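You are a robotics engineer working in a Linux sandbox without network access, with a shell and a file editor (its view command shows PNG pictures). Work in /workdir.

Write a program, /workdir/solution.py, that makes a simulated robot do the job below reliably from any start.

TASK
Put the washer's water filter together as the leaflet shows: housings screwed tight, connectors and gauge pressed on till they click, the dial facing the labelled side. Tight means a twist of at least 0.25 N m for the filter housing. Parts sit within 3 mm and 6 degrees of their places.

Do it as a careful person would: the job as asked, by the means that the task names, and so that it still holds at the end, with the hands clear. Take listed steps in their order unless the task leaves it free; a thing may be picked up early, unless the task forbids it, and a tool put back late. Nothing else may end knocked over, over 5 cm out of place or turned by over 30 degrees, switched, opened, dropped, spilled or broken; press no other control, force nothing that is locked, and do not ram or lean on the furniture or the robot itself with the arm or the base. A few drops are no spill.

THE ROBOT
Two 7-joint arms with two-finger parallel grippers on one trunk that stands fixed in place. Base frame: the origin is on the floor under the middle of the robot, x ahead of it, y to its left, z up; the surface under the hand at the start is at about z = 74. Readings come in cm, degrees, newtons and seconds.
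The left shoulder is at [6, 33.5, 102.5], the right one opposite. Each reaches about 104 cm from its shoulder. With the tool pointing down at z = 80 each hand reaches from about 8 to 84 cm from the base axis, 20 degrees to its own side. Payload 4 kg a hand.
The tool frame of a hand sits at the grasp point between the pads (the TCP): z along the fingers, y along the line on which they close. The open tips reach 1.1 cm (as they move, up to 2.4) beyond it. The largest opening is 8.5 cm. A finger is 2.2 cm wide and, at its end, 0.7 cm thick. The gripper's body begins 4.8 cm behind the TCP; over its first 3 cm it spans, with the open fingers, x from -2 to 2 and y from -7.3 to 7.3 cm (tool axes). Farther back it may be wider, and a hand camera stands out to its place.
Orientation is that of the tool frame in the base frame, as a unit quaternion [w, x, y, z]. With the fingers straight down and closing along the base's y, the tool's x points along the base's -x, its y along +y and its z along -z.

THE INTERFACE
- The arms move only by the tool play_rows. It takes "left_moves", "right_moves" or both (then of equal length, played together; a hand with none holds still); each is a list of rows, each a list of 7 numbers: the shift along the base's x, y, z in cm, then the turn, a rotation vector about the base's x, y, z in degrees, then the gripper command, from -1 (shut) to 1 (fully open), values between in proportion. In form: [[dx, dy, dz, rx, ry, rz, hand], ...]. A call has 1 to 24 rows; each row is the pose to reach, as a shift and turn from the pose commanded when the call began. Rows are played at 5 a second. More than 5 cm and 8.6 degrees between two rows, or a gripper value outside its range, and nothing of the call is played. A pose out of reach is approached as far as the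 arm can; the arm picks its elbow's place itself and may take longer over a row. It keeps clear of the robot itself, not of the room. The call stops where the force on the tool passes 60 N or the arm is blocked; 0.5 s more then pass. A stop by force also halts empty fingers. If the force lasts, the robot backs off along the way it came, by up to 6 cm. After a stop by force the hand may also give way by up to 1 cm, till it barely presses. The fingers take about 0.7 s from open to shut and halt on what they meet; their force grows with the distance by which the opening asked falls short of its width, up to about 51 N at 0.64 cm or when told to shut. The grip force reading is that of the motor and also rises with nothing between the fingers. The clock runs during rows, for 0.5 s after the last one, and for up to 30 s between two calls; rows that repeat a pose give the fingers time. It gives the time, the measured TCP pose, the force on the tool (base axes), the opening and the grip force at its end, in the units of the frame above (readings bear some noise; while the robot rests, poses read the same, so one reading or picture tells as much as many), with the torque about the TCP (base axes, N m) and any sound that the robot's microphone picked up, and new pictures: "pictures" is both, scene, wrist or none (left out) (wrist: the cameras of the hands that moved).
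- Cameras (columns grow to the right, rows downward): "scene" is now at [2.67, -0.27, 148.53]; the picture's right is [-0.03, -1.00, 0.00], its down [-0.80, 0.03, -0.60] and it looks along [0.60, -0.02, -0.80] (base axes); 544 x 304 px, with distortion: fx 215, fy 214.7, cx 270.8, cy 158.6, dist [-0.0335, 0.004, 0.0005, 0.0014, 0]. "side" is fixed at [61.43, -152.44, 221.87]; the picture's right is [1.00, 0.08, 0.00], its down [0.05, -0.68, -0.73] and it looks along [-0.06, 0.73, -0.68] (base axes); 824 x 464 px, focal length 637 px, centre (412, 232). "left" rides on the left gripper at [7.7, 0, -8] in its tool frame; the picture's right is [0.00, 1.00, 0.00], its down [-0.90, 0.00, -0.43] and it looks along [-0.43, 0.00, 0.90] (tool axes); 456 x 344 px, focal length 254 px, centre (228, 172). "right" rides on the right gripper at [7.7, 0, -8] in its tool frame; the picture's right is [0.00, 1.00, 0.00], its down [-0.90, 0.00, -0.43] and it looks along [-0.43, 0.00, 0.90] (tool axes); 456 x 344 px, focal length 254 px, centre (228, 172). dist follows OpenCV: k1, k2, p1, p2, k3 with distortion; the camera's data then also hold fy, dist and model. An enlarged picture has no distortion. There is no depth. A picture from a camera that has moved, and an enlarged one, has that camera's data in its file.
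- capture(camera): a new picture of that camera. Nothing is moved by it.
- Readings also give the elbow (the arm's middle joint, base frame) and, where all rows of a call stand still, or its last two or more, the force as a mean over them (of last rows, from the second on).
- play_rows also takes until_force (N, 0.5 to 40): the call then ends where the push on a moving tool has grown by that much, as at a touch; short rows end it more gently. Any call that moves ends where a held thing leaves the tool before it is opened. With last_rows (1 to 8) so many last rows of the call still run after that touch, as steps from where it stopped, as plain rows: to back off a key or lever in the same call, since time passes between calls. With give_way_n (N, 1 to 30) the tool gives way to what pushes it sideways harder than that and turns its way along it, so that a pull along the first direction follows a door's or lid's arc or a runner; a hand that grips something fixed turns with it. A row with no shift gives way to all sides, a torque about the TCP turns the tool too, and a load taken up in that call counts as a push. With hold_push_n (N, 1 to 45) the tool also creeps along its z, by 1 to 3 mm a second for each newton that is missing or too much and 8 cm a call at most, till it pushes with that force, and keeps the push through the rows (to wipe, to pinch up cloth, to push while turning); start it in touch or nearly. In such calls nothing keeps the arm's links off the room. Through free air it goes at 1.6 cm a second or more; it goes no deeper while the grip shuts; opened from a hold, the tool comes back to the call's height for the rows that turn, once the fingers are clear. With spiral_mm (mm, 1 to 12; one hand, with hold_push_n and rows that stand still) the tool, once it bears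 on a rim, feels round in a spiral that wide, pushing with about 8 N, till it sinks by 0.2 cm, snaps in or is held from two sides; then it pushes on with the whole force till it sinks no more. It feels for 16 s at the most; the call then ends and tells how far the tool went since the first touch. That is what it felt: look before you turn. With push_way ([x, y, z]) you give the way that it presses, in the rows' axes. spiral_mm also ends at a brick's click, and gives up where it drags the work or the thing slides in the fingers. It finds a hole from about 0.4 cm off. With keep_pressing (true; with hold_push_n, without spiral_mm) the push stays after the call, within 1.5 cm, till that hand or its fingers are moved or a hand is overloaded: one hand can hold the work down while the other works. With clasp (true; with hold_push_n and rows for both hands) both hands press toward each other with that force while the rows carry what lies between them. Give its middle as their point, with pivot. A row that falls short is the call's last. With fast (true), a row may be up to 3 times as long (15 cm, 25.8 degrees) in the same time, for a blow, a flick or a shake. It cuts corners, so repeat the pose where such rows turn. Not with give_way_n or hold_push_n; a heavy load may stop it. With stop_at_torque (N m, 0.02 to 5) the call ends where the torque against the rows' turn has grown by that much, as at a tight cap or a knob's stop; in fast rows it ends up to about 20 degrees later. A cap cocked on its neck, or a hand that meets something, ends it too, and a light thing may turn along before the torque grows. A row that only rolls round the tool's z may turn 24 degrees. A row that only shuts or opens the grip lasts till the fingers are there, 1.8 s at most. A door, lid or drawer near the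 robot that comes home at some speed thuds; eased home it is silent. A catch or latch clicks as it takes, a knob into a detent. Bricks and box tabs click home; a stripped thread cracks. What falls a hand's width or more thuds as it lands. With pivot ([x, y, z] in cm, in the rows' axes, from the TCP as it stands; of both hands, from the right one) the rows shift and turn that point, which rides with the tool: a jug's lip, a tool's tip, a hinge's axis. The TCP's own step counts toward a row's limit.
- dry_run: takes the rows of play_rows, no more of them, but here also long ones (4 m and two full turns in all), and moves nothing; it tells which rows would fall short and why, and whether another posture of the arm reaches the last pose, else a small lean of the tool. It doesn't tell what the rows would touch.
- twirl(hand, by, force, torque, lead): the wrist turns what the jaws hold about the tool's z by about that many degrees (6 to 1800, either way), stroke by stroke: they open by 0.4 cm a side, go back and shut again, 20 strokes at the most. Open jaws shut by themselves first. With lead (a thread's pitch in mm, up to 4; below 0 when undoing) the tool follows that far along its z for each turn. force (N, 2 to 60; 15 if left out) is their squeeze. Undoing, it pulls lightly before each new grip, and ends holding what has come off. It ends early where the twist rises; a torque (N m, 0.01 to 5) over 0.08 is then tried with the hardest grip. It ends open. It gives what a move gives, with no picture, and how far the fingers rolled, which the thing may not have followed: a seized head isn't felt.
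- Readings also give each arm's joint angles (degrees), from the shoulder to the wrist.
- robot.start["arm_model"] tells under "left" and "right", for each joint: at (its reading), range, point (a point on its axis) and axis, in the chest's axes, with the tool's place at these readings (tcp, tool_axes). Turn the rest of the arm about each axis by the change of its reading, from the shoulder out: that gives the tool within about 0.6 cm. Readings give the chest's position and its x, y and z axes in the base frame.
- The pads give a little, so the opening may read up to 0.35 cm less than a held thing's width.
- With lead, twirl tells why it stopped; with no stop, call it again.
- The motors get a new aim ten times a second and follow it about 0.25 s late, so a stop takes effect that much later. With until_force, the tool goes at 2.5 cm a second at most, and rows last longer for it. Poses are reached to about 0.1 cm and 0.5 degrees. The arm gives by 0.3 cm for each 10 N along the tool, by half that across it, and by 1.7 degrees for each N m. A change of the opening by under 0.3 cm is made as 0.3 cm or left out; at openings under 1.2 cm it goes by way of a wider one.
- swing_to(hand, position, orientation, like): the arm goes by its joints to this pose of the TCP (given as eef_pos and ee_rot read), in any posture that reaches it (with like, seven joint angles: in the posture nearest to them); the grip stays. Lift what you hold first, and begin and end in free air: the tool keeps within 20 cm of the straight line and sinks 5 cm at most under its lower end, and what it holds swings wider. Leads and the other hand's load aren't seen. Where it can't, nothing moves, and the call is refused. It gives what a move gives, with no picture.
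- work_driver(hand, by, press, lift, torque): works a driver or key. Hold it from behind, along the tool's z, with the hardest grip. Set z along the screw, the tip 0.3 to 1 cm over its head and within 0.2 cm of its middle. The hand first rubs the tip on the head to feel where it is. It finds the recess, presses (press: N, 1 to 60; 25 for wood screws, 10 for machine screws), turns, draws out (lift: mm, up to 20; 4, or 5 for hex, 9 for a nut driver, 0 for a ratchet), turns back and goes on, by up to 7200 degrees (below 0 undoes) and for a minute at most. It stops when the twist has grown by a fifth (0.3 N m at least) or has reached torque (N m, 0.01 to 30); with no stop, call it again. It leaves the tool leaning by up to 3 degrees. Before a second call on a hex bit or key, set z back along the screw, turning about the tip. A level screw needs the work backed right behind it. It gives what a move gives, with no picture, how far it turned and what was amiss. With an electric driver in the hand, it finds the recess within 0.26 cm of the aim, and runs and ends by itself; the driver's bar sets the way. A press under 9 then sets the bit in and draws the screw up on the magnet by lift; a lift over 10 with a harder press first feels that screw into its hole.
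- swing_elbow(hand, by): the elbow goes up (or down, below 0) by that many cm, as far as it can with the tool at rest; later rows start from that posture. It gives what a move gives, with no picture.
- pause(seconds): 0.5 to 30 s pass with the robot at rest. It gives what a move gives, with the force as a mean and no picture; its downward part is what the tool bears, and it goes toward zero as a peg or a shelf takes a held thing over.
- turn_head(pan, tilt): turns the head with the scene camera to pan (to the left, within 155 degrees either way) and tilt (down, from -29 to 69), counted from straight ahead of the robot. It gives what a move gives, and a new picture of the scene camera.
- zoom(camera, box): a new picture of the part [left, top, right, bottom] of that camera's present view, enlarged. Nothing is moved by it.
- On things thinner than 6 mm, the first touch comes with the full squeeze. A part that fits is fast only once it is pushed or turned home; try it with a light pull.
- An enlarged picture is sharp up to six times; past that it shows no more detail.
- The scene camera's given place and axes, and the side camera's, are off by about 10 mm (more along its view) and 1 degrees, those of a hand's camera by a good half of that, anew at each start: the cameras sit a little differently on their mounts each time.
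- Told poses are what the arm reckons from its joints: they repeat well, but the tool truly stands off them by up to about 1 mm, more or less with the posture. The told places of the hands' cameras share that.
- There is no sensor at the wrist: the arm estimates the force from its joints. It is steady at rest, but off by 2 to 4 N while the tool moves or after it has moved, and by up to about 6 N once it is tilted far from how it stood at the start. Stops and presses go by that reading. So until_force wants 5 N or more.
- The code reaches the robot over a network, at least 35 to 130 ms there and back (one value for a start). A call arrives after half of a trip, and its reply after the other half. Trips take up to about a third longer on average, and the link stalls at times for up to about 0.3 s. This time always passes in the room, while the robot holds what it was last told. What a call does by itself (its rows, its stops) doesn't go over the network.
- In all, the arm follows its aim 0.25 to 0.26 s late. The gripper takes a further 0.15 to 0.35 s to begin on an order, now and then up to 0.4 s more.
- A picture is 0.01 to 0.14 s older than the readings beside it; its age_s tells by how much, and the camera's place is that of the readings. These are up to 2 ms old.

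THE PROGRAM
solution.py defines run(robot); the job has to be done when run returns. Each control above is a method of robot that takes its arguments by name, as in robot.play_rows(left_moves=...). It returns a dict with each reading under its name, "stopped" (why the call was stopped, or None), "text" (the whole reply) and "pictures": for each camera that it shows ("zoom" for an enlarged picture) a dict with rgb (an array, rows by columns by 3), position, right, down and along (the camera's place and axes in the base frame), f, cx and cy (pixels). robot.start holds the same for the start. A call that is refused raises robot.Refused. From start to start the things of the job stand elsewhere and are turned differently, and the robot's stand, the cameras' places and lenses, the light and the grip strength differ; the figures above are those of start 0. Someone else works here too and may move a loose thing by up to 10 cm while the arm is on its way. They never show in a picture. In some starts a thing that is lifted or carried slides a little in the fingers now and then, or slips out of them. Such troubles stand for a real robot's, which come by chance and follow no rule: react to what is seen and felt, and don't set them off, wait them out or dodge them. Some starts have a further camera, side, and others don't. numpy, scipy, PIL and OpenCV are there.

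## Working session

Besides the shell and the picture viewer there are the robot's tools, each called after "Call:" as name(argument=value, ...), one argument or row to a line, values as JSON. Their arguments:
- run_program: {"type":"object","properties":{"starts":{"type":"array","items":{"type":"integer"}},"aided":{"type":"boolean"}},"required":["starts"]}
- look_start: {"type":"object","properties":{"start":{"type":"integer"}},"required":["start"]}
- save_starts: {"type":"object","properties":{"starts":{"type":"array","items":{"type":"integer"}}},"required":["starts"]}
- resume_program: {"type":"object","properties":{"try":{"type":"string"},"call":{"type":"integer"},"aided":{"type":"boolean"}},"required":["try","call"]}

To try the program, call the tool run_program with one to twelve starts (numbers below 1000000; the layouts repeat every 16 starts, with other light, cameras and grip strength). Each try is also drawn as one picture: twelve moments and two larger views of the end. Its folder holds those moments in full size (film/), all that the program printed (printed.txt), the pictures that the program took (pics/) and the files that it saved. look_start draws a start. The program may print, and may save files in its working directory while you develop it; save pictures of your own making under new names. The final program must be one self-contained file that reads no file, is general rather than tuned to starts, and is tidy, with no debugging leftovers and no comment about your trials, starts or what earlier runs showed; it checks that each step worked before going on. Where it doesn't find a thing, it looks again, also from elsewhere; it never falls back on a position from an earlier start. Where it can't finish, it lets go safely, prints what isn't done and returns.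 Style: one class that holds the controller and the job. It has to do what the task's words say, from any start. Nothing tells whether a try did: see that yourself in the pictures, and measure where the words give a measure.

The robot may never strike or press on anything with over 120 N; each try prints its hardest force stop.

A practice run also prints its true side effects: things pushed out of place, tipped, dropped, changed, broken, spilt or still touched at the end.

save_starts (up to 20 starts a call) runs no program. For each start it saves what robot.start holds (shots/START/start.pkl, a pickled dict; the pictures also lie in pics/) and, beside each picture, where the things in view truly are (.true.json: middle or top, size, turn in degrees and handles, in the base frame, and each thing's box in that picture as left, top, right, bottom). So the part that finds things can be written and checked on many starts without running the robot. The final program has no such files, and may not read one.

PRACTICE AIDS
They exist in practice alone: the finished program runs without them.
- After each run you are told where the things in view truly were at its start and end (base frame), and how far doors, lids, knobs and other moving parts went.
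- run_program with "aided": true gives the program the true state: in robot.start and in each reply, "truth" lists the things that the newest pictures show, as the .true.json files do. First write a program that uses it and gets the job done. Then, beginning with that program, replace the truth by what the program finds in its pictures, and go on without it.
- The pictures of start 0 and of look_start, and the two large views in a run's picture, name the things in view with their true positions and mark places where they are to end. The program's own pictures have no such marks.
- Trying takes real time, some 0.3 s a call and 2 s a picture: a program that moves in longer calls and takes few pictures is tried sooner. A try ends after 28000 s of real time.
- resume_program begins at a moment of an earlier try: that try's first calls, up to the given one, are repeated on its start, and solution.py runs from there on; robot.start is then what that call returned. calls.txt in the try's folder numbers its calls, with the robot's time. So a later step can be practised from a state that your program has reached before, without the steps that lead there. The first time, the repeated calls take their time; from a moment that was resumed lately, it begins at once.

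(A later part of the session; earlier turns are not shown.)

```bash
cd /workdir && cat src/d_motion.py src/e_look.py
```

```text
# -------------------------------------------------------------------------------------- job

GAP = .45               # between each open finger and the part
TOUCH = 8.0             # N
PRESS = 45.0            # N
TIGHT = .6              # N m, well over the least that counts as tight
PITCH = 2.5             # mm for each turn of a housing
REGRASP = 15.0          # the effort that setting a part down on the way is worth
HOPS = np.array([(0, 0), (.25, 0), (-.25, 0), (0, .25), (0, -.25), (.5, 0), (-.5, 0)])
GAZES = [(0, 50), (12, 54), (-12, 46)]


class FilterAssembler:
    """Drives the robot and does the job. A step that goes wrong raises RuntimeError."""

    def __init__(self, robot):
        self.robot = robot
        self.state = dict(robot.start)
        self.opening = {hand: FULL_OPENING for hand in SIDES}
        self.mount_error = {camera: np.eye(4) for camera in (*SIDES, 'head')}
        self.table = TABLE
        self.gaze = GAZES[0]
        self.manifold = make_thing('manifold', FIXTURES, MANIFOLD[2], [turn('z', np.arange(-12, 13, 3))])
        self.leaflet = make_thing('leaflet', LEAFLET, LEAFLET[0], [turn('z', np.arange(-24, 25, 3))])
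        self.parts = parts_in_order()
        self.load = None
        self.clicked = False

    def known(self, but=None):
        return [thing for thing in (self.manifold, self.leaflet, *self.parts)
                if thing.pose is not None and thing is not but]

    # ------------------------------------------------------------------------------ moving

    def call(self, control, **arguments):
        try:
            reply = getattr(self.robot, control)(**arguments)
        except self.robot.Refused as refusal:
            raise RuntimeError(f'{control} was refused: {refusal}') from refusal
        self.state.update(reply)
        self.clicked |= re.search(r'heard:.*(snap|click)', reply['text']) is not None
        if self.load and self.state[f'{self.load.hand}_width'] < self.load.width * .6:
            part, self.load = self.load.part, None
            raise RuntimeError(f'the {part.name} slipped out of the fingers')
        return reply

    def pose(self, hand):
        w, x, y, z = self.state[f'{hand}_ee_rot']
        pose = shift(*self.state[f'{hand}_eef_pos'])
        pose[:3, :3] = Rotation.from_quat([x, y, z, w]).as_matrix()
        return pose

    def joints(self, hand):
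        return np.array(self.state[f'{hand}_joint angles'])

    def play(self, hand, steps, **options):
        """Plays rows of shifts and turns with the present opening; returns why they stopped."""
        command = 2 * self.opening[hand] / FULL_OPENING - 1
        rows = [[*map(float, step), float(command)] for step in steps]
        return self.call('play_rows', **{f'{hand}_moves': rows}, pictures='none', **options)['stopped']

    def move(self, hand, *waypoints):
        """Runs through the waypoints as fast as rows may."""
        rows, last, before = [], self.pose(hand), self.pose(hand)
        for waypoint in waypoints:
            for pose in line(before, waypoint, 1 + int(8 * row_share(before, waypoint))):
                if row_share(last, pose) > 1:
                    rows.append(before)
                    last = before
                before = pose
        rows.append(before)
        while rows:
            start = self.pose(hand)
            rows[:1] = line(start, rows[0], 1 + int(row_share(start, rows[0]) / 1.02))
            count = next((k for k, row in enumerate(rows[:24]) if length(step_between(start, row)[3:]) > 165), 24)
            stopped = self.play(hand, [step_between(start, row) for row in rows[:count]])
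            if stopped:
                raise RuntimeError(stopped)
            del rows[:count]

    def feel(self, hand, goal, stride=.5):
        """Goes straight toward the goal till it touches twice at one place; gives the distance left."""
        left = np.inf
        for _ in range(5):
            step = step_between(self.pose(hand), goal)
            count = int(np.clip(max(length(step[:3]) / stride, length(step[3:]) / 4), 1, 23)) + 1
            stopped = self.play(hand, np.linspace(0, 1, count + 1)[1:, None] * step, until_force=TOUCH)
            before, left = left, length(goal[:3, 3] - self.pose(hand)[:3, 3])
            if not stopped or left < .4 or left > before - .2:
                break
        return left

    def push_down(self, hand, **manner):
        self.play(hand, np.zeros((15, 6)), hold_push_n=PRESS, push_way=[0, 0, -1], **manner)

    def grip(self, hand, opening):
        self.opening[hand] = float(np.clip(opening, 0, FULL_OPENING))
        self.play(hand, [np.zeros(6)])
        return self.state[f'{hand}_width']

    def reached(self, hand, goal):
        miss = step_between(self.pose(hand), goal)
        return length(miss[:3]) < .5 and length(miss[3:]) < 2

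    def cramped(self, hand, goal):
        """Tells whether the elbow has wandered so far that the arm could not work at the goal."""
        up, out = elbow_axes(hand, wrist_offset(hand, self.pose(hand)))
        elbow = self.state[f'{hand}_elbow'] - shoulder(hand)
        swivel = np.degrees(np.arctan2(elbow @ out, elbow @ up))
        joints = joints_for(hand, goal @ shift(z=np.array([0, 8])), swivel)
        spare = np.minimum(joints - JOINT_LOW, JOINT_HIGH - joints).min()
        return abs(swivel - SWIVEL) > (30 if spare > 10 else 10) or self.joints(hand)[[1, 5]].min() < 0

    def swing(self, hand, goal, spheres):
        """Swings the arm into its planned posture, high over the goal since the tool strays on the way."""
        raised = within_reach(hand, shift(z=np.arange(0, 25, 3)) @ goal)
        wide = spheres + (0, 0, 0, 4)
        room = np.minimum(clearance(raised, wide, self.known()), lowest(raised, wide) - self.table - 3)
        safe = raised[np.minimum(room, 1).argmax()]
        self.move(hand, safe)
        x, y, z, w = Rotation.from_matrix(safe[:3, :3]).as_quat()
        self.call('swing_to', hand=hand, position=safe[:3, 3].tolist(), orientation=[w, x, y, z],
                  like=joints_for(hand, safe).tolist())

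    def route(self, hand, goal, spheres):
        """The lowest way over everything to a pose above the goal, found by blending the joints."""
        start, things = self.pose(hand), self.known()
        if row_share(start, goal) < 1:
            return [start]
        middle = pose_for(hand, np.linspace(*joints_for(hand, np.stack([start, goal])), 30))
        at_ends = np.repeat(np.minimum(clearance(np.stack([start, goal]), spheres, things), 1.5), 8)
        best = None
        for level in self.table + np.arange(9.5, 34, 2):
            high = within_reach(hand, shift(z=np.maximum(level - lowest(middle, spheres), 0)) @ middle)
            ramps = np.array(line(start, high[0], 8) + line(goal, high[-1], 8))
            room = min(clearance(high, spheres, things).min() - 2.2,
                       (clearance(ramps, spheres, things) - at_ends + .3).min())
            if best is None or room > best[0] + .1:
                best = room, high
            if room >= 0:
                break
        if best[0] < -1.7:
            raise RuntimeError(f'the {hand} hand has no free way')
        return best[1]

    def travel(self, hand, goal, opening=None):
        """Takes the hand through free air to the goal, setting the opening on the way."""
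        for other in SIDES.keys() - {hand}:
            if self.pose(other)[1, 3] * SIDES[other] < 55 and goal[1, 3] * SIDES[hand] < 58:
                self.park(other)
        spheres = hand_spheres(self.state[f'{hand}_width'])
        if opening is not None:
            self.opening[hand] = min(opening, FULL_OPENING)
            spheres = np.vstack([spheres, hand_spheres(self.opening[hand])])
        if self.load and self.load.hand == hand:
            points = apply(np.linalg.inv(self.load.pose), self.load.part.points[::6])
            spheres = np.vstack([spheres, np.insert(points, 3, 0, -1)])
        for again in (False, True):
            way = self.route(hand, goal, spheres)
            if len(way) > 1:
                self.move(hand, *way)
            if again or self.cramped(hand, goal) or not self.reached(hand, way[-1]):
                self.swing(hand, way[-1], spheres)
            self.move(hand, way[-1], goal)
            if self.reached(hand, goal):
                return
        raise RuntimeError(f'the {hand} arm falls short')

    def park(self, hand):
        goal = shift(36, 60 * SIDES[hand], 104) @ pointing_down(100 * SIDES[hand])
        if row_share(self.pose(hand), goal) > .5:
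            self.travel(hand, goal)

    # ----------------------------------------------------------------------------- looking

    def look(self, hand):
        """A view of the hand's camera, with the fingers masked."""
        picture = self.call('capture', camera=hand)['pictures'][hand]
        own = [SimpleNamespace(pieces=fingers(self.state[f'{hand}_width']), pose=self.pose(hand))]
        carried = [SimpleNamespace(pieces=self.load.part.pieces, pose=self.load_pose())] if self.load else []
        view = make_view(picture, camera_pose(picture) @ self.mount_error[hand], own + carried + self.known())
        view.hidden = cover(view, own)
        return view

    def look_from(self, hand, point, distance, yaws=np.arange(0, 360, 20), leans=np.array([-25, -12, 0])):
        """A view of the point, at the one of the yaws (mirrored for the right hand) and leans that suits the arm best."""
        turns = pointing_down(np.reshape(yaws, (-1, 1)) * SIDES[hand], leans).reshape(-1, 4, 4)
        wished = shift(*point) @ turns @ shift(*-LENS[:3, 3] - distance * LENS[:3, 2])
        goals = within_reach(hand, wished, 4)
        efforts = (np.maximum(25 - slack(hand, goals), 0) + length((goals - wished)[:, :3, 3])
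                   + np.abs(joints_for(hand, goals) - self.joints(hand)).max(1) / 20)
        self.travel(hand, goals[efforts.argmin()], FULL_OPENING)
        self.call('pause', seconds=.5)
        return self.look(hand)

    def overview(self):
        """A sharp view of the whole table and one that takes in the leaflet, by the head camera."""
        for hand in SIDES:
            self.park(hand)
        whole = self.call('turn_head', pan=self.gaze[0], tilt=self.gaze[1])['pictures']['scene']
        boxes = [(left, top, left + .63, top + .355) for top in (-.26, .075) for left in (-.9, -.315, .27)]
        views = []
        for box in (*boxes, (-.7, -.55, .7, .24)):
            box = np.reshape(box, (2, 2)) * whole['f'] + (whole['cx'], whole['cy'])
            box = box.clip(0, whole['rgb'].shape[1::-1]).ravel().tolist()
            picture = self.call('zoom', camera='scene', box=box)['pictures']['zoom']
            views.append(make_view(picture, camera_pose(picture) @ self.mount_error['head'], self.known()))
        return mosaic(views[:-1]), views[-1]

    def find(self, view, wanted, expected=None, least=LIKENESS):
        """The likeliest pose of a resting thing in the view, or None."""
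        leads = [rough_poses(view, wanted, pixel, self.table) for pixel in blobs(view, wanted, self.known())]
        if expected is not None:
            pixel, level = project(view, place(expected, wanted.key.middle)), lowest(expected, wanted.points)
            leads.insert(0, [search(view, wanted.pieces, expected[None], 1), *rough_poses(view, wanted, pixel, level)])
        best, tried = (least, None), []
        for lead in leads:
            for likeness, rough in sorted(lead, key=lambda guess: -guess[0]):
                if likeness < max(.7 * least, best[0] - .25) or any(np.abs(rough - old).max() < .15 for old in tried):
                    continue
                tried.append(rough)
                merit, pose = self.refine(view, wanted, rough)
                merit -= .05 * misses_at(wanted, pose) + .04 * (lowest(pose, wanted.points) - self.table)
                if expected is not None and length(place(pose - expected, wanted.middle)) < 1.5:
                    merit += .15
                if merit > best[0]:
                    best = merit, pose
            if best[0] > SURE_LIKENESS:
                break
        return best[1]

    def settle(self, view, wanted, pose):
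        """Slides a pose along its line of sight till it rests on the table or a fixture; also gives the gap to those."""
        levels = self.table + np.arange(0, 6, .15)
        poses = np.array([set_on(view, wanted, pose, level) for level in levels])
        gaps = clearance(poses, wanted.points, [] if self.manifold.pose is None else [self.manifold])
        k = np.argmax(gaps > -.2)
        return set_on(view, wanted, pose, levels[k] - (min(gaps[k], 0) if k else 0)), gaps[k]

    def refine(self, view, wanted, pose):
        """The rating and exact pose of a thing that is roughly known; by a fixture, it may lean on it."""
        for widest in (max(.4, wanted.key.size / 12), .3):
            pose, gap = self.settle(view, wanted, pose)
            pose = fit(view, wanted.pieces, pose, shift(*place(pose, wanted.middle)), (1, 1, .02, .2, .2, 10), widest)
        best = rating(view, wanted.pieces, pose), pose
        if gap < .8:
            frame = shift(*place(pose, wanted.middle))
            tilted = frame @ leanings((15, 30, 45), 8) @ np.linalg.inv(frame) @ pose
            for guess in (pose, search(view, wanted.pieces, tilted, 1)[1]):
                askew = fit(view, wanted.pieces, guess, frame, (1, 1, .4, 15, 15, 15))
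                askew = self.settle(view, wanted, askew)[0]
                likeness = rating(view, wanted.pieces, askew) - .03
                if likeness > best[0]:
                    best = likeness, askew
        return best

    def decoys(self):
        """The manifold's spigots, ports and labels, whose colours the parts share."""
        return SimpleNamespace(pieces=MANIFOLD[6:] + LABELS, pose=self.manifold.pose)

    def spot_parts(self, view):
        """Looks for the parts whose places are unknown; the plainly seen ones then mask what they hide."""
        view = masked(view, [self.decoys(), *(part for part in self.parts if part.pose is not None)])
        for least in (SURE_LIKENESS, LIKENESS):
            for part in self.parts:
                if part.pose is None:
                    part.pose = self.find(view, part, least=least)
                    view = view if part.pose is None else masked(view, [part])
        for kind in ('ring', 'housing'):
            alike = [part for part in self.parts if part.kind == kind and not part.seated]
            poses = sorted((part.pose for part in alike), key=lambda pose: np.inf if pose is None else -pose[1, 3])
            for part, pose in zip(alike, poses):
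                part.pose = pose

    def take_stock(self, table_view, leaflet_view):
        """Finds the leaflet and every loose part anew."""
        for loose in (self.leaflet, *(part for part in self.parts if not part.seated)):
            loose.pose = None
        self.leaflet.pose = self.find(leaflet_view, self.leaflet)
        self.spot_parts(table_view)

    def search_for(self, part):
        """Looks for a lost part with the head, then with the hands all over the table."""
        self.take_stock(*self.overview())
        for hand, side in SIDES.items():
            for x, y in ((45, 10), (62, 10), (78, 10), (80, 36), (60, 40), (40, 36)):
                if part.pose is None:
                    self.spot_parts(self.look_from(hand, (x, y * side, self.table), 38))
        if part.pose is None:
            raise RuntimeError(f'the {part.name} is not to be seen')

    def sight_manifold(self, view, pose):
        """The manifold's pose as this camera would have it, from one that is right within a few mm."""
        frame = shift(*on_level(view, view.centre, self.table + 3))
        pose = fit(view, MANIFOLD[2:], pose, frame, (1, 1, 1, .5, .05, .5), .7)
        return fit(view, FIXTURES, pose, frame, np.ones(6), .35)

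    def calibrate_hand(self, hand):
        """Finds how the hand's camera really sits, from views of the manifold; gives the manifold's pose."""
        views, sightings, manifold = [], {}, self.manifold.pose
        for y, yaw, lean in ((13, 178, 0), (-3, 100, -20), (9, 20, 0)):
            self.mount_error[hand] = np.eye(4)
            views.append(self.look_from(hand, place(manifold, (0, y * SIDES[hand] - 2, 3)), 27, yaw, lean))
        error, told = np.eye(4), [view.camera for view in views]
        for k in 2 * list(range(len(views))):
            views[k].camera = told[k] @ error
            if k not in sightings:
                heights = np.zeros(1) if sightings else np.arange(-2.5, 2.6, .5)
                manifold = search(views[k], MANIFOLD, shift(z=heights) @ manifold, 3.5)[1]
            sightings[k] = told[k], told[k] @ np.linalg.inv(views[k].camera) @ self.sight_manifold(views[k], manifold)
            error, manifold, misfit = calibrate(list(sightings.values()))
        if misfit > .25:
            raise RuntimeError(f'the views of the {hand} camera do not agree')
        self.mount_error[hand] = error
        return manifold

    def survey(self):
        """Finds the manifold, sets all cameras right by it, and takes stock of the table."""
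        self.manifold.pose = None
        for hand in SIDES:
            if self.cramped(hand, self.pose(hand)):
                self.swing(hand, self.pose(hand), hand_spheres(FULL_OPENING))
        views = self.overview()
        rough = self.find(views[0], self.manifold, least=.7 * LIKENESS)
        if rough is None:
            raise RuntimeError('the manifold is not to be seen')
        self.manifold.pose = rough
        self.take_stock(*views)
        self.manifold.pose = line(*(self.calibrate_hand(hand) for hand in ('right', 'left')), 2)[0]
        self.table = self.manifold.pose[2, 3]
        correction = self.manifold.pose @ np.linalg.inv(self.sight_manifold(views[0], rough))
        self.mount_error['head'] = (self.mount_error['head'] @ np.linalg.inv(views[0].camera)
                                    @ correction @ views[0].camera)
        for view in views:
            view.camera = correction @ view.camera
        self.take_stock(*views)

    def locate(self, hand, part):
        """Measures a resting part anew from close by, or else from above; its pose becomes None if it has gone."""
        expected, middle = part.pose, place(part.pose, part.middle)
        others = [other for other in self.parts if other.pose is not None and other is not part]
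        for least in (SURE_LIKENESS, LIKENESS):
            part.pose = expected
            view = self.look(hand) if least > LIKENESS else self.look_from(hand, middle, 24 + part.height)
            part.pose = None
            part.pose = self.find(masked(view, [self.decoys(), *in_front_of(view, others, middle)]), part, expected, least)
            if part.pose is not None:
                return
        part.misses.append(expected)

    def load_pose(self):
        return self.pose(self.load.hand) @ np.linalg.inv(self.load.pose)

    def measure_load(self):
        """Sees how the load sits in the fingers: as it was taken, or else slid down, rolled or swung. Gives the view."""
        view, tool, part = self.look(self.load.hand), self.pose(self.load.hand), self.load.part
        taken, pieces, guesses = self.load_pose(), part.pieces, []
        sight, roll_play = line_of_sight(view, tool[:3, 3]), 3 if len(part.rolls) > 1 else .2
        for drop in np.arange(0, 2.5, .4):
            for rolled in shift(z=-drop) @ taken @ part.rolls:
                doubt = .06 * (drop > 0) + .004 * length(step_between(taken, rolled)[3:])
                if drop:
                    rolled = fit(view, pieces, rolled, shift(*tool[:3, 3]), (.02, .02, .3, .5, .5, .2), .25)
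                play = (.03, .03, .01, .2, .2, roll_play) if drop else (.1, .1, .01, 1, .2, roll_play)
                guesses.append((doubt, fit(view, pieces, rolled, sight, play, .2)))
        for slid in shift(z=-np.array([0, .7, 1.4])) @ tool:
            swung = search(view, pieces, slid @ turn('y', np.arange(-42, 43, 6)) @ np.linalg.inv(tool) @ taken, .4)[1]
            guesses.append((.22, fit(view, pieces, swung, tool, (.3, .05, .3, .3, 5, .3), .25)))
        marks = [edge_marks(view, pieces, pose) for _, pose in guesses]
        merits = [np.sum(seen - .45) / max(map(len, marks)) - doubt for seen, (doubt, _) in zip(marks, guesses)]
        self.load.pose = np.linalg.inv(guesses[np.argmax(merits)][1]) @ tool
        return view

    def seat_seen(self, view, part):
        """The part's seat as it shows in a hand's view, which spares the camera's small errors."""
        carried = SimpleNamespace(pieces=part.pieces, pose=self.load_pose())
        view = masked(view, [carried, *(other for other in self.parts if other.pose is not None)])
        pieces = [piece for piece in MANIFOLD[3:] if abs(piece.middle[1] - part.seat[1, 3]) < 1]
        frame = line_of_sight(view, place(self.manifold.pose, pieces[-1].middle))
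        return fit(view, pieces, self.manifold.pose, frame, (.07, .07, .01, .01, .01, .01), .2) @ part.seat

    def look_at_seat(self, part):
        """A view of the part's seat from the labelled side."""
        middle = place(self.manifold.pose @ part.seat, part.middle)
        return self.look_from(self.hand_for(part), middle, 21 if part.kind == 'gauge' else 26, 0, 20)

    def inspect(self, view, part):
        """The part's pose if the view shows it in or just over its seat, or else None."""
        seat = self.manifold.pose @ part.seat
        beside = [other for other in self.parts if other.pose is not None and abs(other.pose[1, 3] - seat[1, 3]) > 1]
        boss = [SimpleNamespace(pieces=[post(2.2, 1.6, 1.65, None)], pose=seat)] * (part.kind == 'ring')
        view = masked(view, in_front_of(view, beside, seat[:3, 3]) + boss)
        guesses = shift(z=np.arange(0, 1.7, .4))[:, None] @ seat @ (SPINS if part.kind == 'gauge' else SPINS[:1])
        fits = [fit(view, part.pieces, guess, shift(*guess[:3, 3]), (.08, .08, .15, 1, 1, 10), .25)
                for guess in guesses.reshape(-1, 4, 4)]
        pose = max(fits, key=lambda pose: agreement(view, part.pieces, pose) - pose[2, 3] / 20)
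        return pose if rating(view, part.pieces, pose) > LIKENESS else None
```

```bash
cd /workdir && cat src/f_plan.py src/g_job.py
```

```text
    # ---------------------------------------------------------------------------- planning

    def effort(self, hand, part, hold, poses):
        """How awkward a hold is at each of the part's poses; infinite where the hand can't do it."""
        tools, things = poses @ hold.pose, self.known(part)
        spheres = np.vstack([hand_spheres(hold.width + 2 * GAP), hand_spheres(hold.width)])
        efforts = np.full(tools.shape[:-2], np.inf)
        able = lowest(tools, spheres) > self.table + .02
        tools = tools[able]
        way = np.stack([tools, tools @ shift(z=-2), tools @ shift(z=-5), shift(z=3) @ tools, standoff(hand, tools)])
        spare = slack(hand, way[[0, 2, 3, 4]]).min(0)
        room = np.where(spare > 0, 1.0, 0.0)
        for station in way:
            room[room > .02] = np.minimum(room[room > .02], clearance(station[room > .02], spheres, things))
        across = np.maximum(-25 - wrist_offset(hand, tools)[:, 1] * SIDES[hand], 0)
        awkward = (np.maximum(25 - spare, 0) ** 2 / 40 + 14 * (1 - room) ** 2 + (180 - tilt(tools)) / 15
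                   + across / 5 + 4 * (clearance(tools, SIGHT_LINE, things) < 0))
        efforts[able] = np.where(room > .02, awkward, np.inf)
        return efforts

    def efforts(self, part, poses, spins):
        """The effort of the best spin, for each pose, hand and hold."""
        table = [[self.effort(hand, part, hold, poses[:, None] @ spins).min(1) for hold in part.holds] for hand in SIDES]
        return np.moveaxis(table, 2, 0) + [hold.cost for hold in part.holds]

    def best_spin(self, hand, part, hold, poses):
        """The one of the part's poses that suits the hold and the arm's present posture best."""
        way = np.abs(joints_for(hand, poses @ hold.pose) - self.joints(hand)).max(1)
        efforts = self.effort(hand, part, hold, poses) + way / 60
        if np.isinf(efforts.min()):
            raise RuntimeError(f'the {hand} hand has no room with the {part.name}')
        return poses[efforts.argmin()]

    def free_places(self, part):
        """Places on the bare table, those near the part's seat first."""
        x, y = np.meshgrid(np.arange(40, 66, 5), np.arange(-42, 43, 7))
        places = shift(x.ravel(), y.ravel(), self.table)
        ball = np.array([[0, 0, 1, part.half_sides.max() + 1]])
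        places = places[clearance(places, ball, self.known(part)) > 2]
        return places[np.argsort(length(places[:, :3, 3] - place(self.manifold.pose, part.seat[:3, 3])))]

    def seat_for_planning(self, part):
        return self.manifold.pose @ shift(z=part.entry - part.seat[2, 3] if part.kind == 'ring' else 0) @ part.seat

    def plan(self, part, only_aside=False):
        """The hand and hold for the part's next move, and where to set it down if it can't go straight to its seat.

        Gives None if no hand can take it.
        """
        here = self.efforts(part, part.pose[None], part.spins)[0]
        if np.isinf(here.min()):
            return None
        seat = self.seat_for_planning(part)
        onward = self.efforts(part, seat[None], SPINS)
        onward[:, :, [not hold.final for hold in part.holds]] = np.inf
        goals, places = [None], self.free_places(part)
        stages = [(places[:12], SPINS)] * part.stands + [((places[:8:2, None] @ part.lying).reshape(-1, 4, 4), part.spins)]
        for count, (poses, spins) in enumerate(stages, 1):
            if (here + onward)[int(only_aside):].min(initial=np.inf) < count * (REGRASP + 8) + 4 or not len(poses):
                break
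            there = self.efforts(part, poses, spins)
            detour = length(poses[:, :3, 3] - part.pose[:3, 3]) + length(poses[:, :3, 3] - seat[:3, 3])
            rest = (there + onward.min(0)).min(axis=(1, 2)) + REGRASP + detour / 25
            onward, goals = np.concatenate([onward, there + rest[:, None, None]]), goals + list(poses)
        totals = here + onward
        if only_aside:
            totals[0] = np.inf
        if np.isinf(totals.min()):
            return None
        goal, hand, hold = np.unravel_index(totals.argmin(), totals.shape)
        return list(SIDES)[hand], part.holds[hold], goals[goal]

    def ways_out(self, part):
        """The straight shifts that bring a part into the open without its meeting anything, shortest first."""
        others, ways = self.known(part), []
        snug = min(clearance(part.pose, part.points[::3], others), 0) - .35
        for direction in (self.manifold.pose @ SPINS[::2])[:, :3, 0]:
            steps = np.arange(1, 37)[:, None] * direction
            poses = shift(*steps.T) @ part.pose
            gaps = clearance(poses, part.points[::3], others)
            free = np.logical_and.accumulate((gaps > snug) & in_work_area(place(poses, part.middle)))
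            open_ = free & (gaps > 2.5) & (length(steps) > 2.5)
            if open_.any():
                ways.append((0, steps[open_.argmax()]))
            elif free.sum() > 3:
                ways.append((40, steps[np.where(free, gaps + length(steps) / 50, -9).argmax()]))
        return [way for _, way in sorted(ways, key=lambda way: way[0] + length(way[1]))]

    def push_along(self, part, spots, way):
        """The hand, first pose and shift of the longest push by the shut fingers along the way from any of the spots."""
        tips = make_hold(0, 0, 0, 0)
        turns = (leanings((14, 28, 45), 12)[:, None] @ SPINS[::2]).reshape(-1, 4, 4)
        starts = (shift(*spots.T)[:, None] @ shift(z=.02 * tilt(turns)) @ turns).reshape(-1, 4, 4)
        efforts, push = np.array([self.effort(hand, None, tips, starts) for hand in SIDES]), (None, None, np.zeros(3))
        for step in np.linspace(0, way, 2 + int(length(way) / 2))[1:]:
            for hand, worst in zip(SIDES, efforts):
                able = np.isfinite(worst)
                worst[able] = np.maximum(worst[able], self.effort(hand, part, tips, shift(*step) @ starts[able]))
            if np.isfinite(efforts.min()):
                hand, k = np.unravel_index(efforts.argmin(), efforts.shape)
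                push = list(SIDES)[hand], starts[k] @ tips.pose, step
        return push

    def plan_push(self, part):
        """A push that takes the part out of a tight spot, or else as far as may be."""
        middle = place(part.pose, part.middle)
        points, pushes = apply(part.pose, part.points) - middle, []
        heights = UP * (points[:, 2].min() * np.array([[1], [.3]]) + .6)
        for way in self.ways_out(part):
            ahead, aside = unit(way), np.cross(unit(way), UP)
            behind = middle + ahead * ((points @ ahead).min() - 1.9)
            for off in (0, .7 * (points @ aside).max() + .6, .7 * (points @ aside).min() - .6):
                pushes.append(self.push_along(part, behind + off * aside + heights, way + ahead))
                if length(pushes[-1][2]) > length(way):
                    return pushes[-1]
        if not any(length(push[2]) > 3 for push in pushes):
            raise RuntimeError(f'no hand can get at the {part.name}')
        return max(pushes, key=lambda push: length(push[2]))

    # ---------------------------------------------------------------------------- handling

    def hand_for(self, part):
        """The hand on the side of the part's seat."""
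        return 'left' if place(self.manifold.pose, part.seat[:3, 3])[1] > 0 else 'right'

    def stand_off(self, hand, part, hold, poses):
        """Brings the open hand over the handiest grasp that the part's poses offer; gives that grasp."""
        grasp = self.best_spin(hand, part, hold, poses) @ hold.pose
        self.travel(hand, standoff(hand, grasp), hold.width + 2 * GAP)
        return grasp

    def take(self, hand, part, hold, poses):
        """Goes down to a grasp of the part and shuts the fingers on it."""
        grasp = self.stand_off(hand, part, hold, poses)
        if part.kind == 'ring':     # its wall is held only if the tips stand on what it lies on
            self.feel(hand, grasp @ shift(z=-1))
            left = self.feel(hand, grasp @ shift(z=.22), .2)
        else:
            self.move(hand, grasp @ shift(z=-5.5))
            left = self.feel(hand, grasp)
        if left > .45:
            raise RuntimeError(f'the {hand} hand met something on its way to the {part.name}')
        if abs(self.grip(hand, 0) - hold.width) > .4:
            raise RuntimeError(f'the {hand} hand missed the {part.name}')
        in_part = hold.pose @ np.linalg.inv(grasp) @ self.pose(hand)
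        self.load, part.pose = SimpleNamespace(hand=hand, part=part, pose=in_part, width=hold.width), None

    def pick(self, hand, part, hold):
        """Takes the part after a close look at it; gives False if it was not where it had been."""
        self.stand_off(hand, part, hold, part.pose @ part.spins)
        before = place(part.pose, part.middle)
        self.locate(hand, part)
        if (part.pose is None or length(place(part.pose, part.middle) - before) > 1.5
                or np.isinf(self.effort(hand, part, hold, part.pose @ part.spins).min())):
            return False
        part.misses.append(part.pose)
        self.take(hand, part, hold, part.pose @ part.spins)
        part.misses.clear()
        self.clicked = False
        self.move(hand, shift(z=2.5) @ self.pose(hand))
        return True

    def push_clear(self, part):
        """Pushes a part that can't be gripped where it lies toward a place where it can."""
        hand, start, way = self.plan_push(part)
        self.travel(hand, standoff(hand, start), 0)
        if self.feel(hand, start) < .8:
            self.feel(hand, shift(*way) @ start, 1)
            part.pose = shift(*(self.pose(hand) - start)[:3, 3]) @ part.pose
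            self.move(hand, shift(*-.7 * unit(way)) @ self.pose(hand))
        self.draw_back(hand)
        self.locate(hand, part)

    def open_hand(self, hand):
        narrow = self.load is not None and self.load.part.kind == 'ring'
        if self.load:
            self.load.part.pose, self.load = self.load_pose(), None
        self.grip(hand, self.state[f'{hand}_width'] + (.55 if narrow else 2 * GAP))

    def draw_back(self, hand):
        self.move(hand, self.pose(hand) @ shift(z=-4), standoff(hand, self.pose(hand)))

    def let_go(self):
        hand = self.load.hand
        self.open_hand(hand)
        self.draw_back(hand)

    def put_down(self, poses):
        """Sets the load on the table in the handiest of the poses."""
        hand, part = self.load.hand, self.load.part
        goal = self.best_spin(hand, part, self.load, poses)
        self.travel(hand, shift(z=2.5) @ goal @ self.load.pose)
        self.measure_load()
        self.move(hand, shift(z=1) @ goal @ self.load.pose)
        self.feel(hand, shift(z=-.15) @ goal @ self.load.pose, .25)
        self.let_go()

    def put_in(self):
        """Lowers the load into its seat till it rests there."""
        hand, part = self.load.hand, self.load.part
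        planned = self.seat_for_planning(part)
        spin = np.linalg.inv(planned) @ self.best_spin(hand, part, self.load, planned @ SPINS)
        above, rest = (shift(z=height - part.seat[2, 3]) for height in (part.entry + 1, part.rest))
        self.travel(hand, shift(z=.5) @ above @ self.manifold.pose @ part.seat @ spin @ self.load.pose)
        for _ in range(2):
            tool = self.seat_seen(self.measure_load(), part) @ spin @ self.load.pose
            self.move(hand, above @ tool)
            if self.lower(hand, part, rest @ tool):
                return
            self.move(hand, shift(z=.5) @ above @ tool)
        raise RuntimeError(f'the {part.name} does not go in')

    def lower(self, hand, part, goal):
        """Lowers the load by feel, trying a little to each side if it lands on a rim; tells whether it went in."""
        if part.kind == 'ring':
            return self.feel(hand, goal) < 1.5
        for ahead, aside in HOPS:
            target = shift(*ahead * np.cross(goal[:3, 1], UP) + aside * goal[:3, 1] - .15 * UP) @ goal
            self.move(hand, shift(z=(self.pose(hand) - target)[2, 3]) @ target)
            if part.kind == 'housing':
                self.feel(hand, shift(z=1.2) @ target)
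            if self.feel(hand, target, .25) < min(part.entry - part.rest - .4, 1.4):
                return True
            self.move(hand, shift(z=.5) @ self.pose(hand))
        return False

    # --------------------------------------------------------------------------- fastening

    def screw_on(self, hand, part):
        """Screws the housing down till it stands up to the twist twice running."""
        self.open_hand(hand)
        foot = place(self.manifold.pose, (0, part.seat[1, 3], part.rest))
        self.move(hand, shift(*foot) @ turn('z', heading(self.pose(hand))) @ part.holds[0].pose)
        for angle, torque in [(1200, TIGHT)] + [(200, TIGHT)] * 3 + [(200, .6 * TIGHT)] * 2:
            reply = self.call('twirl', hand=hand, by=angle, force=25, torque=torque, lead=PITCH)
            if reply['stopped'] and 'twist' not in reply['stopped']:
                raise RuntimeError(reply['stopped'])
            if reply['stopped'] and reply['fingers rolled'] < 20:
                return
        raise RuntimeError(f'the {part.name} does not get tight')

    def press_on(self, hand, part):
        """Presses the held connector till it clicks."""
        for manner in ({'spiral_mm': 4}, {'give_way_n': 3}, {'give_way_n': 1.5}):
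            if not self.clicked:
                self.push_down(hand, **manner)
        if not self.clicked:
            raise RuntimeError(f'the {part.name} does not click')
        self.open_hand(hand)

    def turn_gauge(self, gauge, yaw):
        """Turns the gauge from the given yaw to none, lifted a little so that it can't latch askew."""
        hand, hold = self.hand_for(gauge), make_hold(5.3, 0, 1.2, 1.98, at=turn('z', 90))
        ends = shift(*gauge.pose[:3, 3]) @ turn('z', heading(self.manifold.pose) + np.array([[yaw], [0]])) @ FACINGS
        start, end = ends[:, self.effort(hand, gauge, hold, ends).sum(0).argmin()]
        self.take(hand, gauge, hold, start[None])
        angle = (self.joints(hand)[6] - joints_for(hand, end @ hold.pose)[6]) * SIDES[hand]
        self.move(hand, *shift(z=.3) @ start @ turn('z', np.linspace(0, angle, 9)[:-1]) @ hold.pose,
                  shift(z=.3) @ end @ hold.pose)
        self.feel(hand, end @ hold.pose)
        self.let_go()

    def press_gauge(self, gauge):
        """Presses on the gauge's top with the shut fingers."""
        hand, hold = self.hand_for(gauge), make_hold(gauge.height, 0, 0, 0, at=turn('z', 90))
        top = self.best_spin(hand, gauge, hold, self.manifold.pose @ gauge.seat @ FACINGS) @ hold.pose
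        self.travel(hand, top @ shift(z=-3), 0)
        self.feel(hand, top, .4)
        self.play(hand, np.zeros((10, 6)), hold_push_n=PRESS)
        self.draw_back(hand)

    def set_gauge(self, gauge):
        """Turns the gauge in its port till the dial faces the labelled side, then presses it till it clicks."""
        for looks in range(7):
            view = self.look_at_seat(gauge)
            gauge.pose = self.inspect(view, gauge)
            if gauge.pose is None:
                raise RuntimeError('the gauge is not in its port')
            yaw = (heading(gauge.pose) - heading(self.manifold.pose) + 90) % 180 - 90
            if abs(yaw) < 45 and dial_marks(view, gauge.pose) < .04:
                yaw += 180
            if abs(yaw) > 7 or not (looks or self.clicked):
                self.turn_gauge(gauge, yaw)
            elif not self.clicked:
                self.press_gauge(gauge)
            else:
                return view
        raise RuntimeError('the gauge is not on as it should be')

    def fasten(self, part):
        """Fastens the part that has been put in its seat, and checks that it is home."""
        if part.kind in ('housing', 'connector') and not self.load:
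            self.take(self.hand_for(part), part, part.holds[0], part.pose @ SPINS)
        hand = self.load.hand if self.load else None
        if part.kind == 'housing':
            self.screw_on(hand, part)
        elif part.kind == 'connector':
            self.press_on(hand, part)
        elif hand:
            self.open_hand(hand)
        if hand:
            self.draw_back(hand)
        if part.kind == 'gauge':
            view = self.set_gauge(part)
        else:
            view = self.look(hand) if hand else self.look_at_seat(part)
        if not (self.is_home(view, part) or self.is_home(self.look_at_seat(part), part)):
            raise RuntimeError(f'the {part.name} does not sit right')
        part.pose, part.seated = self.manifold.pose @ part.seat, True

    def is_home(self, view, part):
        pose = self.inspect(view, part)
        return pose is not None and length((pose - self.manifold.pose @ part.seat)[:3, 3]) < .3

    # ---------------------------------------------------------------------------- the steps

    def advance(self, part, only_aside):
        """One move of a part toward its seat, and what fastens it there."""
        if part.pose is None:
            self.search_for(part)
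        plan = None if misses_at(part, part.pose) % 3 == 2 else self.plan(part, only_aside)
        if plan is None:
            part.misses.append(part.pose)
            return self.push_clear(part)
        hand, hold, goal = plan
        if not self.pick(hand, part, hold):
            return
        if goal is None:
            self.put_in()
            self.fasten(part)
        else:
            self.put_down(goal @ (SPINS if tilt(goal) < 45 else part.spins))

    def free_hands(self):
        """Sets down what is held, unless it is in its seat, and draws back a hand that is low over the table."""
        if self.load:
            hand, part = self.load.hand, self.load.part
            if length((self.load_pose() - self.manifold.pose @ part.seat)[:3, 3]) > 1.7:
                self.move(hand, shift(z=2.5) @ self.pose(hand))
                rests = np.array([np.eye(4)] * part.stands + list(part.lying))
                self.put_down((self.free_places(part)[:6, None, None] @ rests[:, None] @ part.spins).reshape(-1, 4, 4))
        for hand in SIDES:
            if self.pose(hand)[2, 3] < self.table + 16:
                self.open_hand(hand)
                self.draw_back(hand)

    def take_up_again(self, part):
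        """After a mishap, fastens the part if it is in its seat; else it has to be looked for."""
        self.free_hands()
        part.pose = None
        part.pose = self.inspect(self.look_at_seat(part), part)
        if part.pose is not None and (part.kind in ('housing', 'connector', 'gauge')
                                      or (part.pose - self.manifold.pose @ part.seat)[2, 3] < .3):
            self.fasten(part)

    def hemmed_in(self, part):
        """Tells whether a late part lies where the housings will leave no room for a hand."""
        if part.pose is None or part.kind in ('ring', 'cartridge', 'housing'):
            return False
        x, y, _ = place(np.linalg.inv(self.manifold.pose) @ part.pose, part.middle)
        return min(np.hypot(x, y - boss) for boss, _ in BOSSES.values()) < 8.5

    def work_on(self, part, only_aside=False):
        """Fits a part, or only moves it out of a tight spot, looking again after each mishap."""
        mishap = False
        for _ in range(16):
            try:
                if mishap:
                    self.take_up_again(part)
                else:
                    self.advance(part, only_aside)
                mishap = False
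            except RuntimeError as trouble:
                print(f'Looking again, as {trouble}.')
                mishap = True
            if part.seated or only_aside and not mishap and part.pose is not None and not self.hemmed_in(part):
                return
        if not only_aside:
            raise RuntimeError(f'the {part.name} could not be fitted')

    def prepare(self):
        """Surveys the table, with the head turned another way each time that it fails."""
        for self.gaze in GAZES:
            try:
                return self.survey()
            except RuntimeError as trouble:
                print(f'Looking again, as {trouble}.')
        raise RuntimeError('the table could not be surveyed')

    def withdraw(self):
        for _ in range(3):
            try:
                self.free_hands()
                for hand in SIDES:
                    self.park(hand)
                return
            except RuntimeError as trouble:
                print(f'The hands are not clear yet, as {trouble}.')

    def run(self):
        try:
            self.prepare()
            for part in filter(self.hemmed_in, self.parts):
                self.work_on(part, only_aside=True)
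            for part in self.parts:
                self.work_on(part)
        except RuntimeError as trouble:
            print(f'Stopped, as {trouble}.')
        self.withdraw()
        missing = [part.name for part in self.parts if not part.seated]
        print(f'Not fitted: {", ".join(missing)}.' if missing else 'The filter is put together.')


def run(robot):
    FilterAssembler(robot).run()
```

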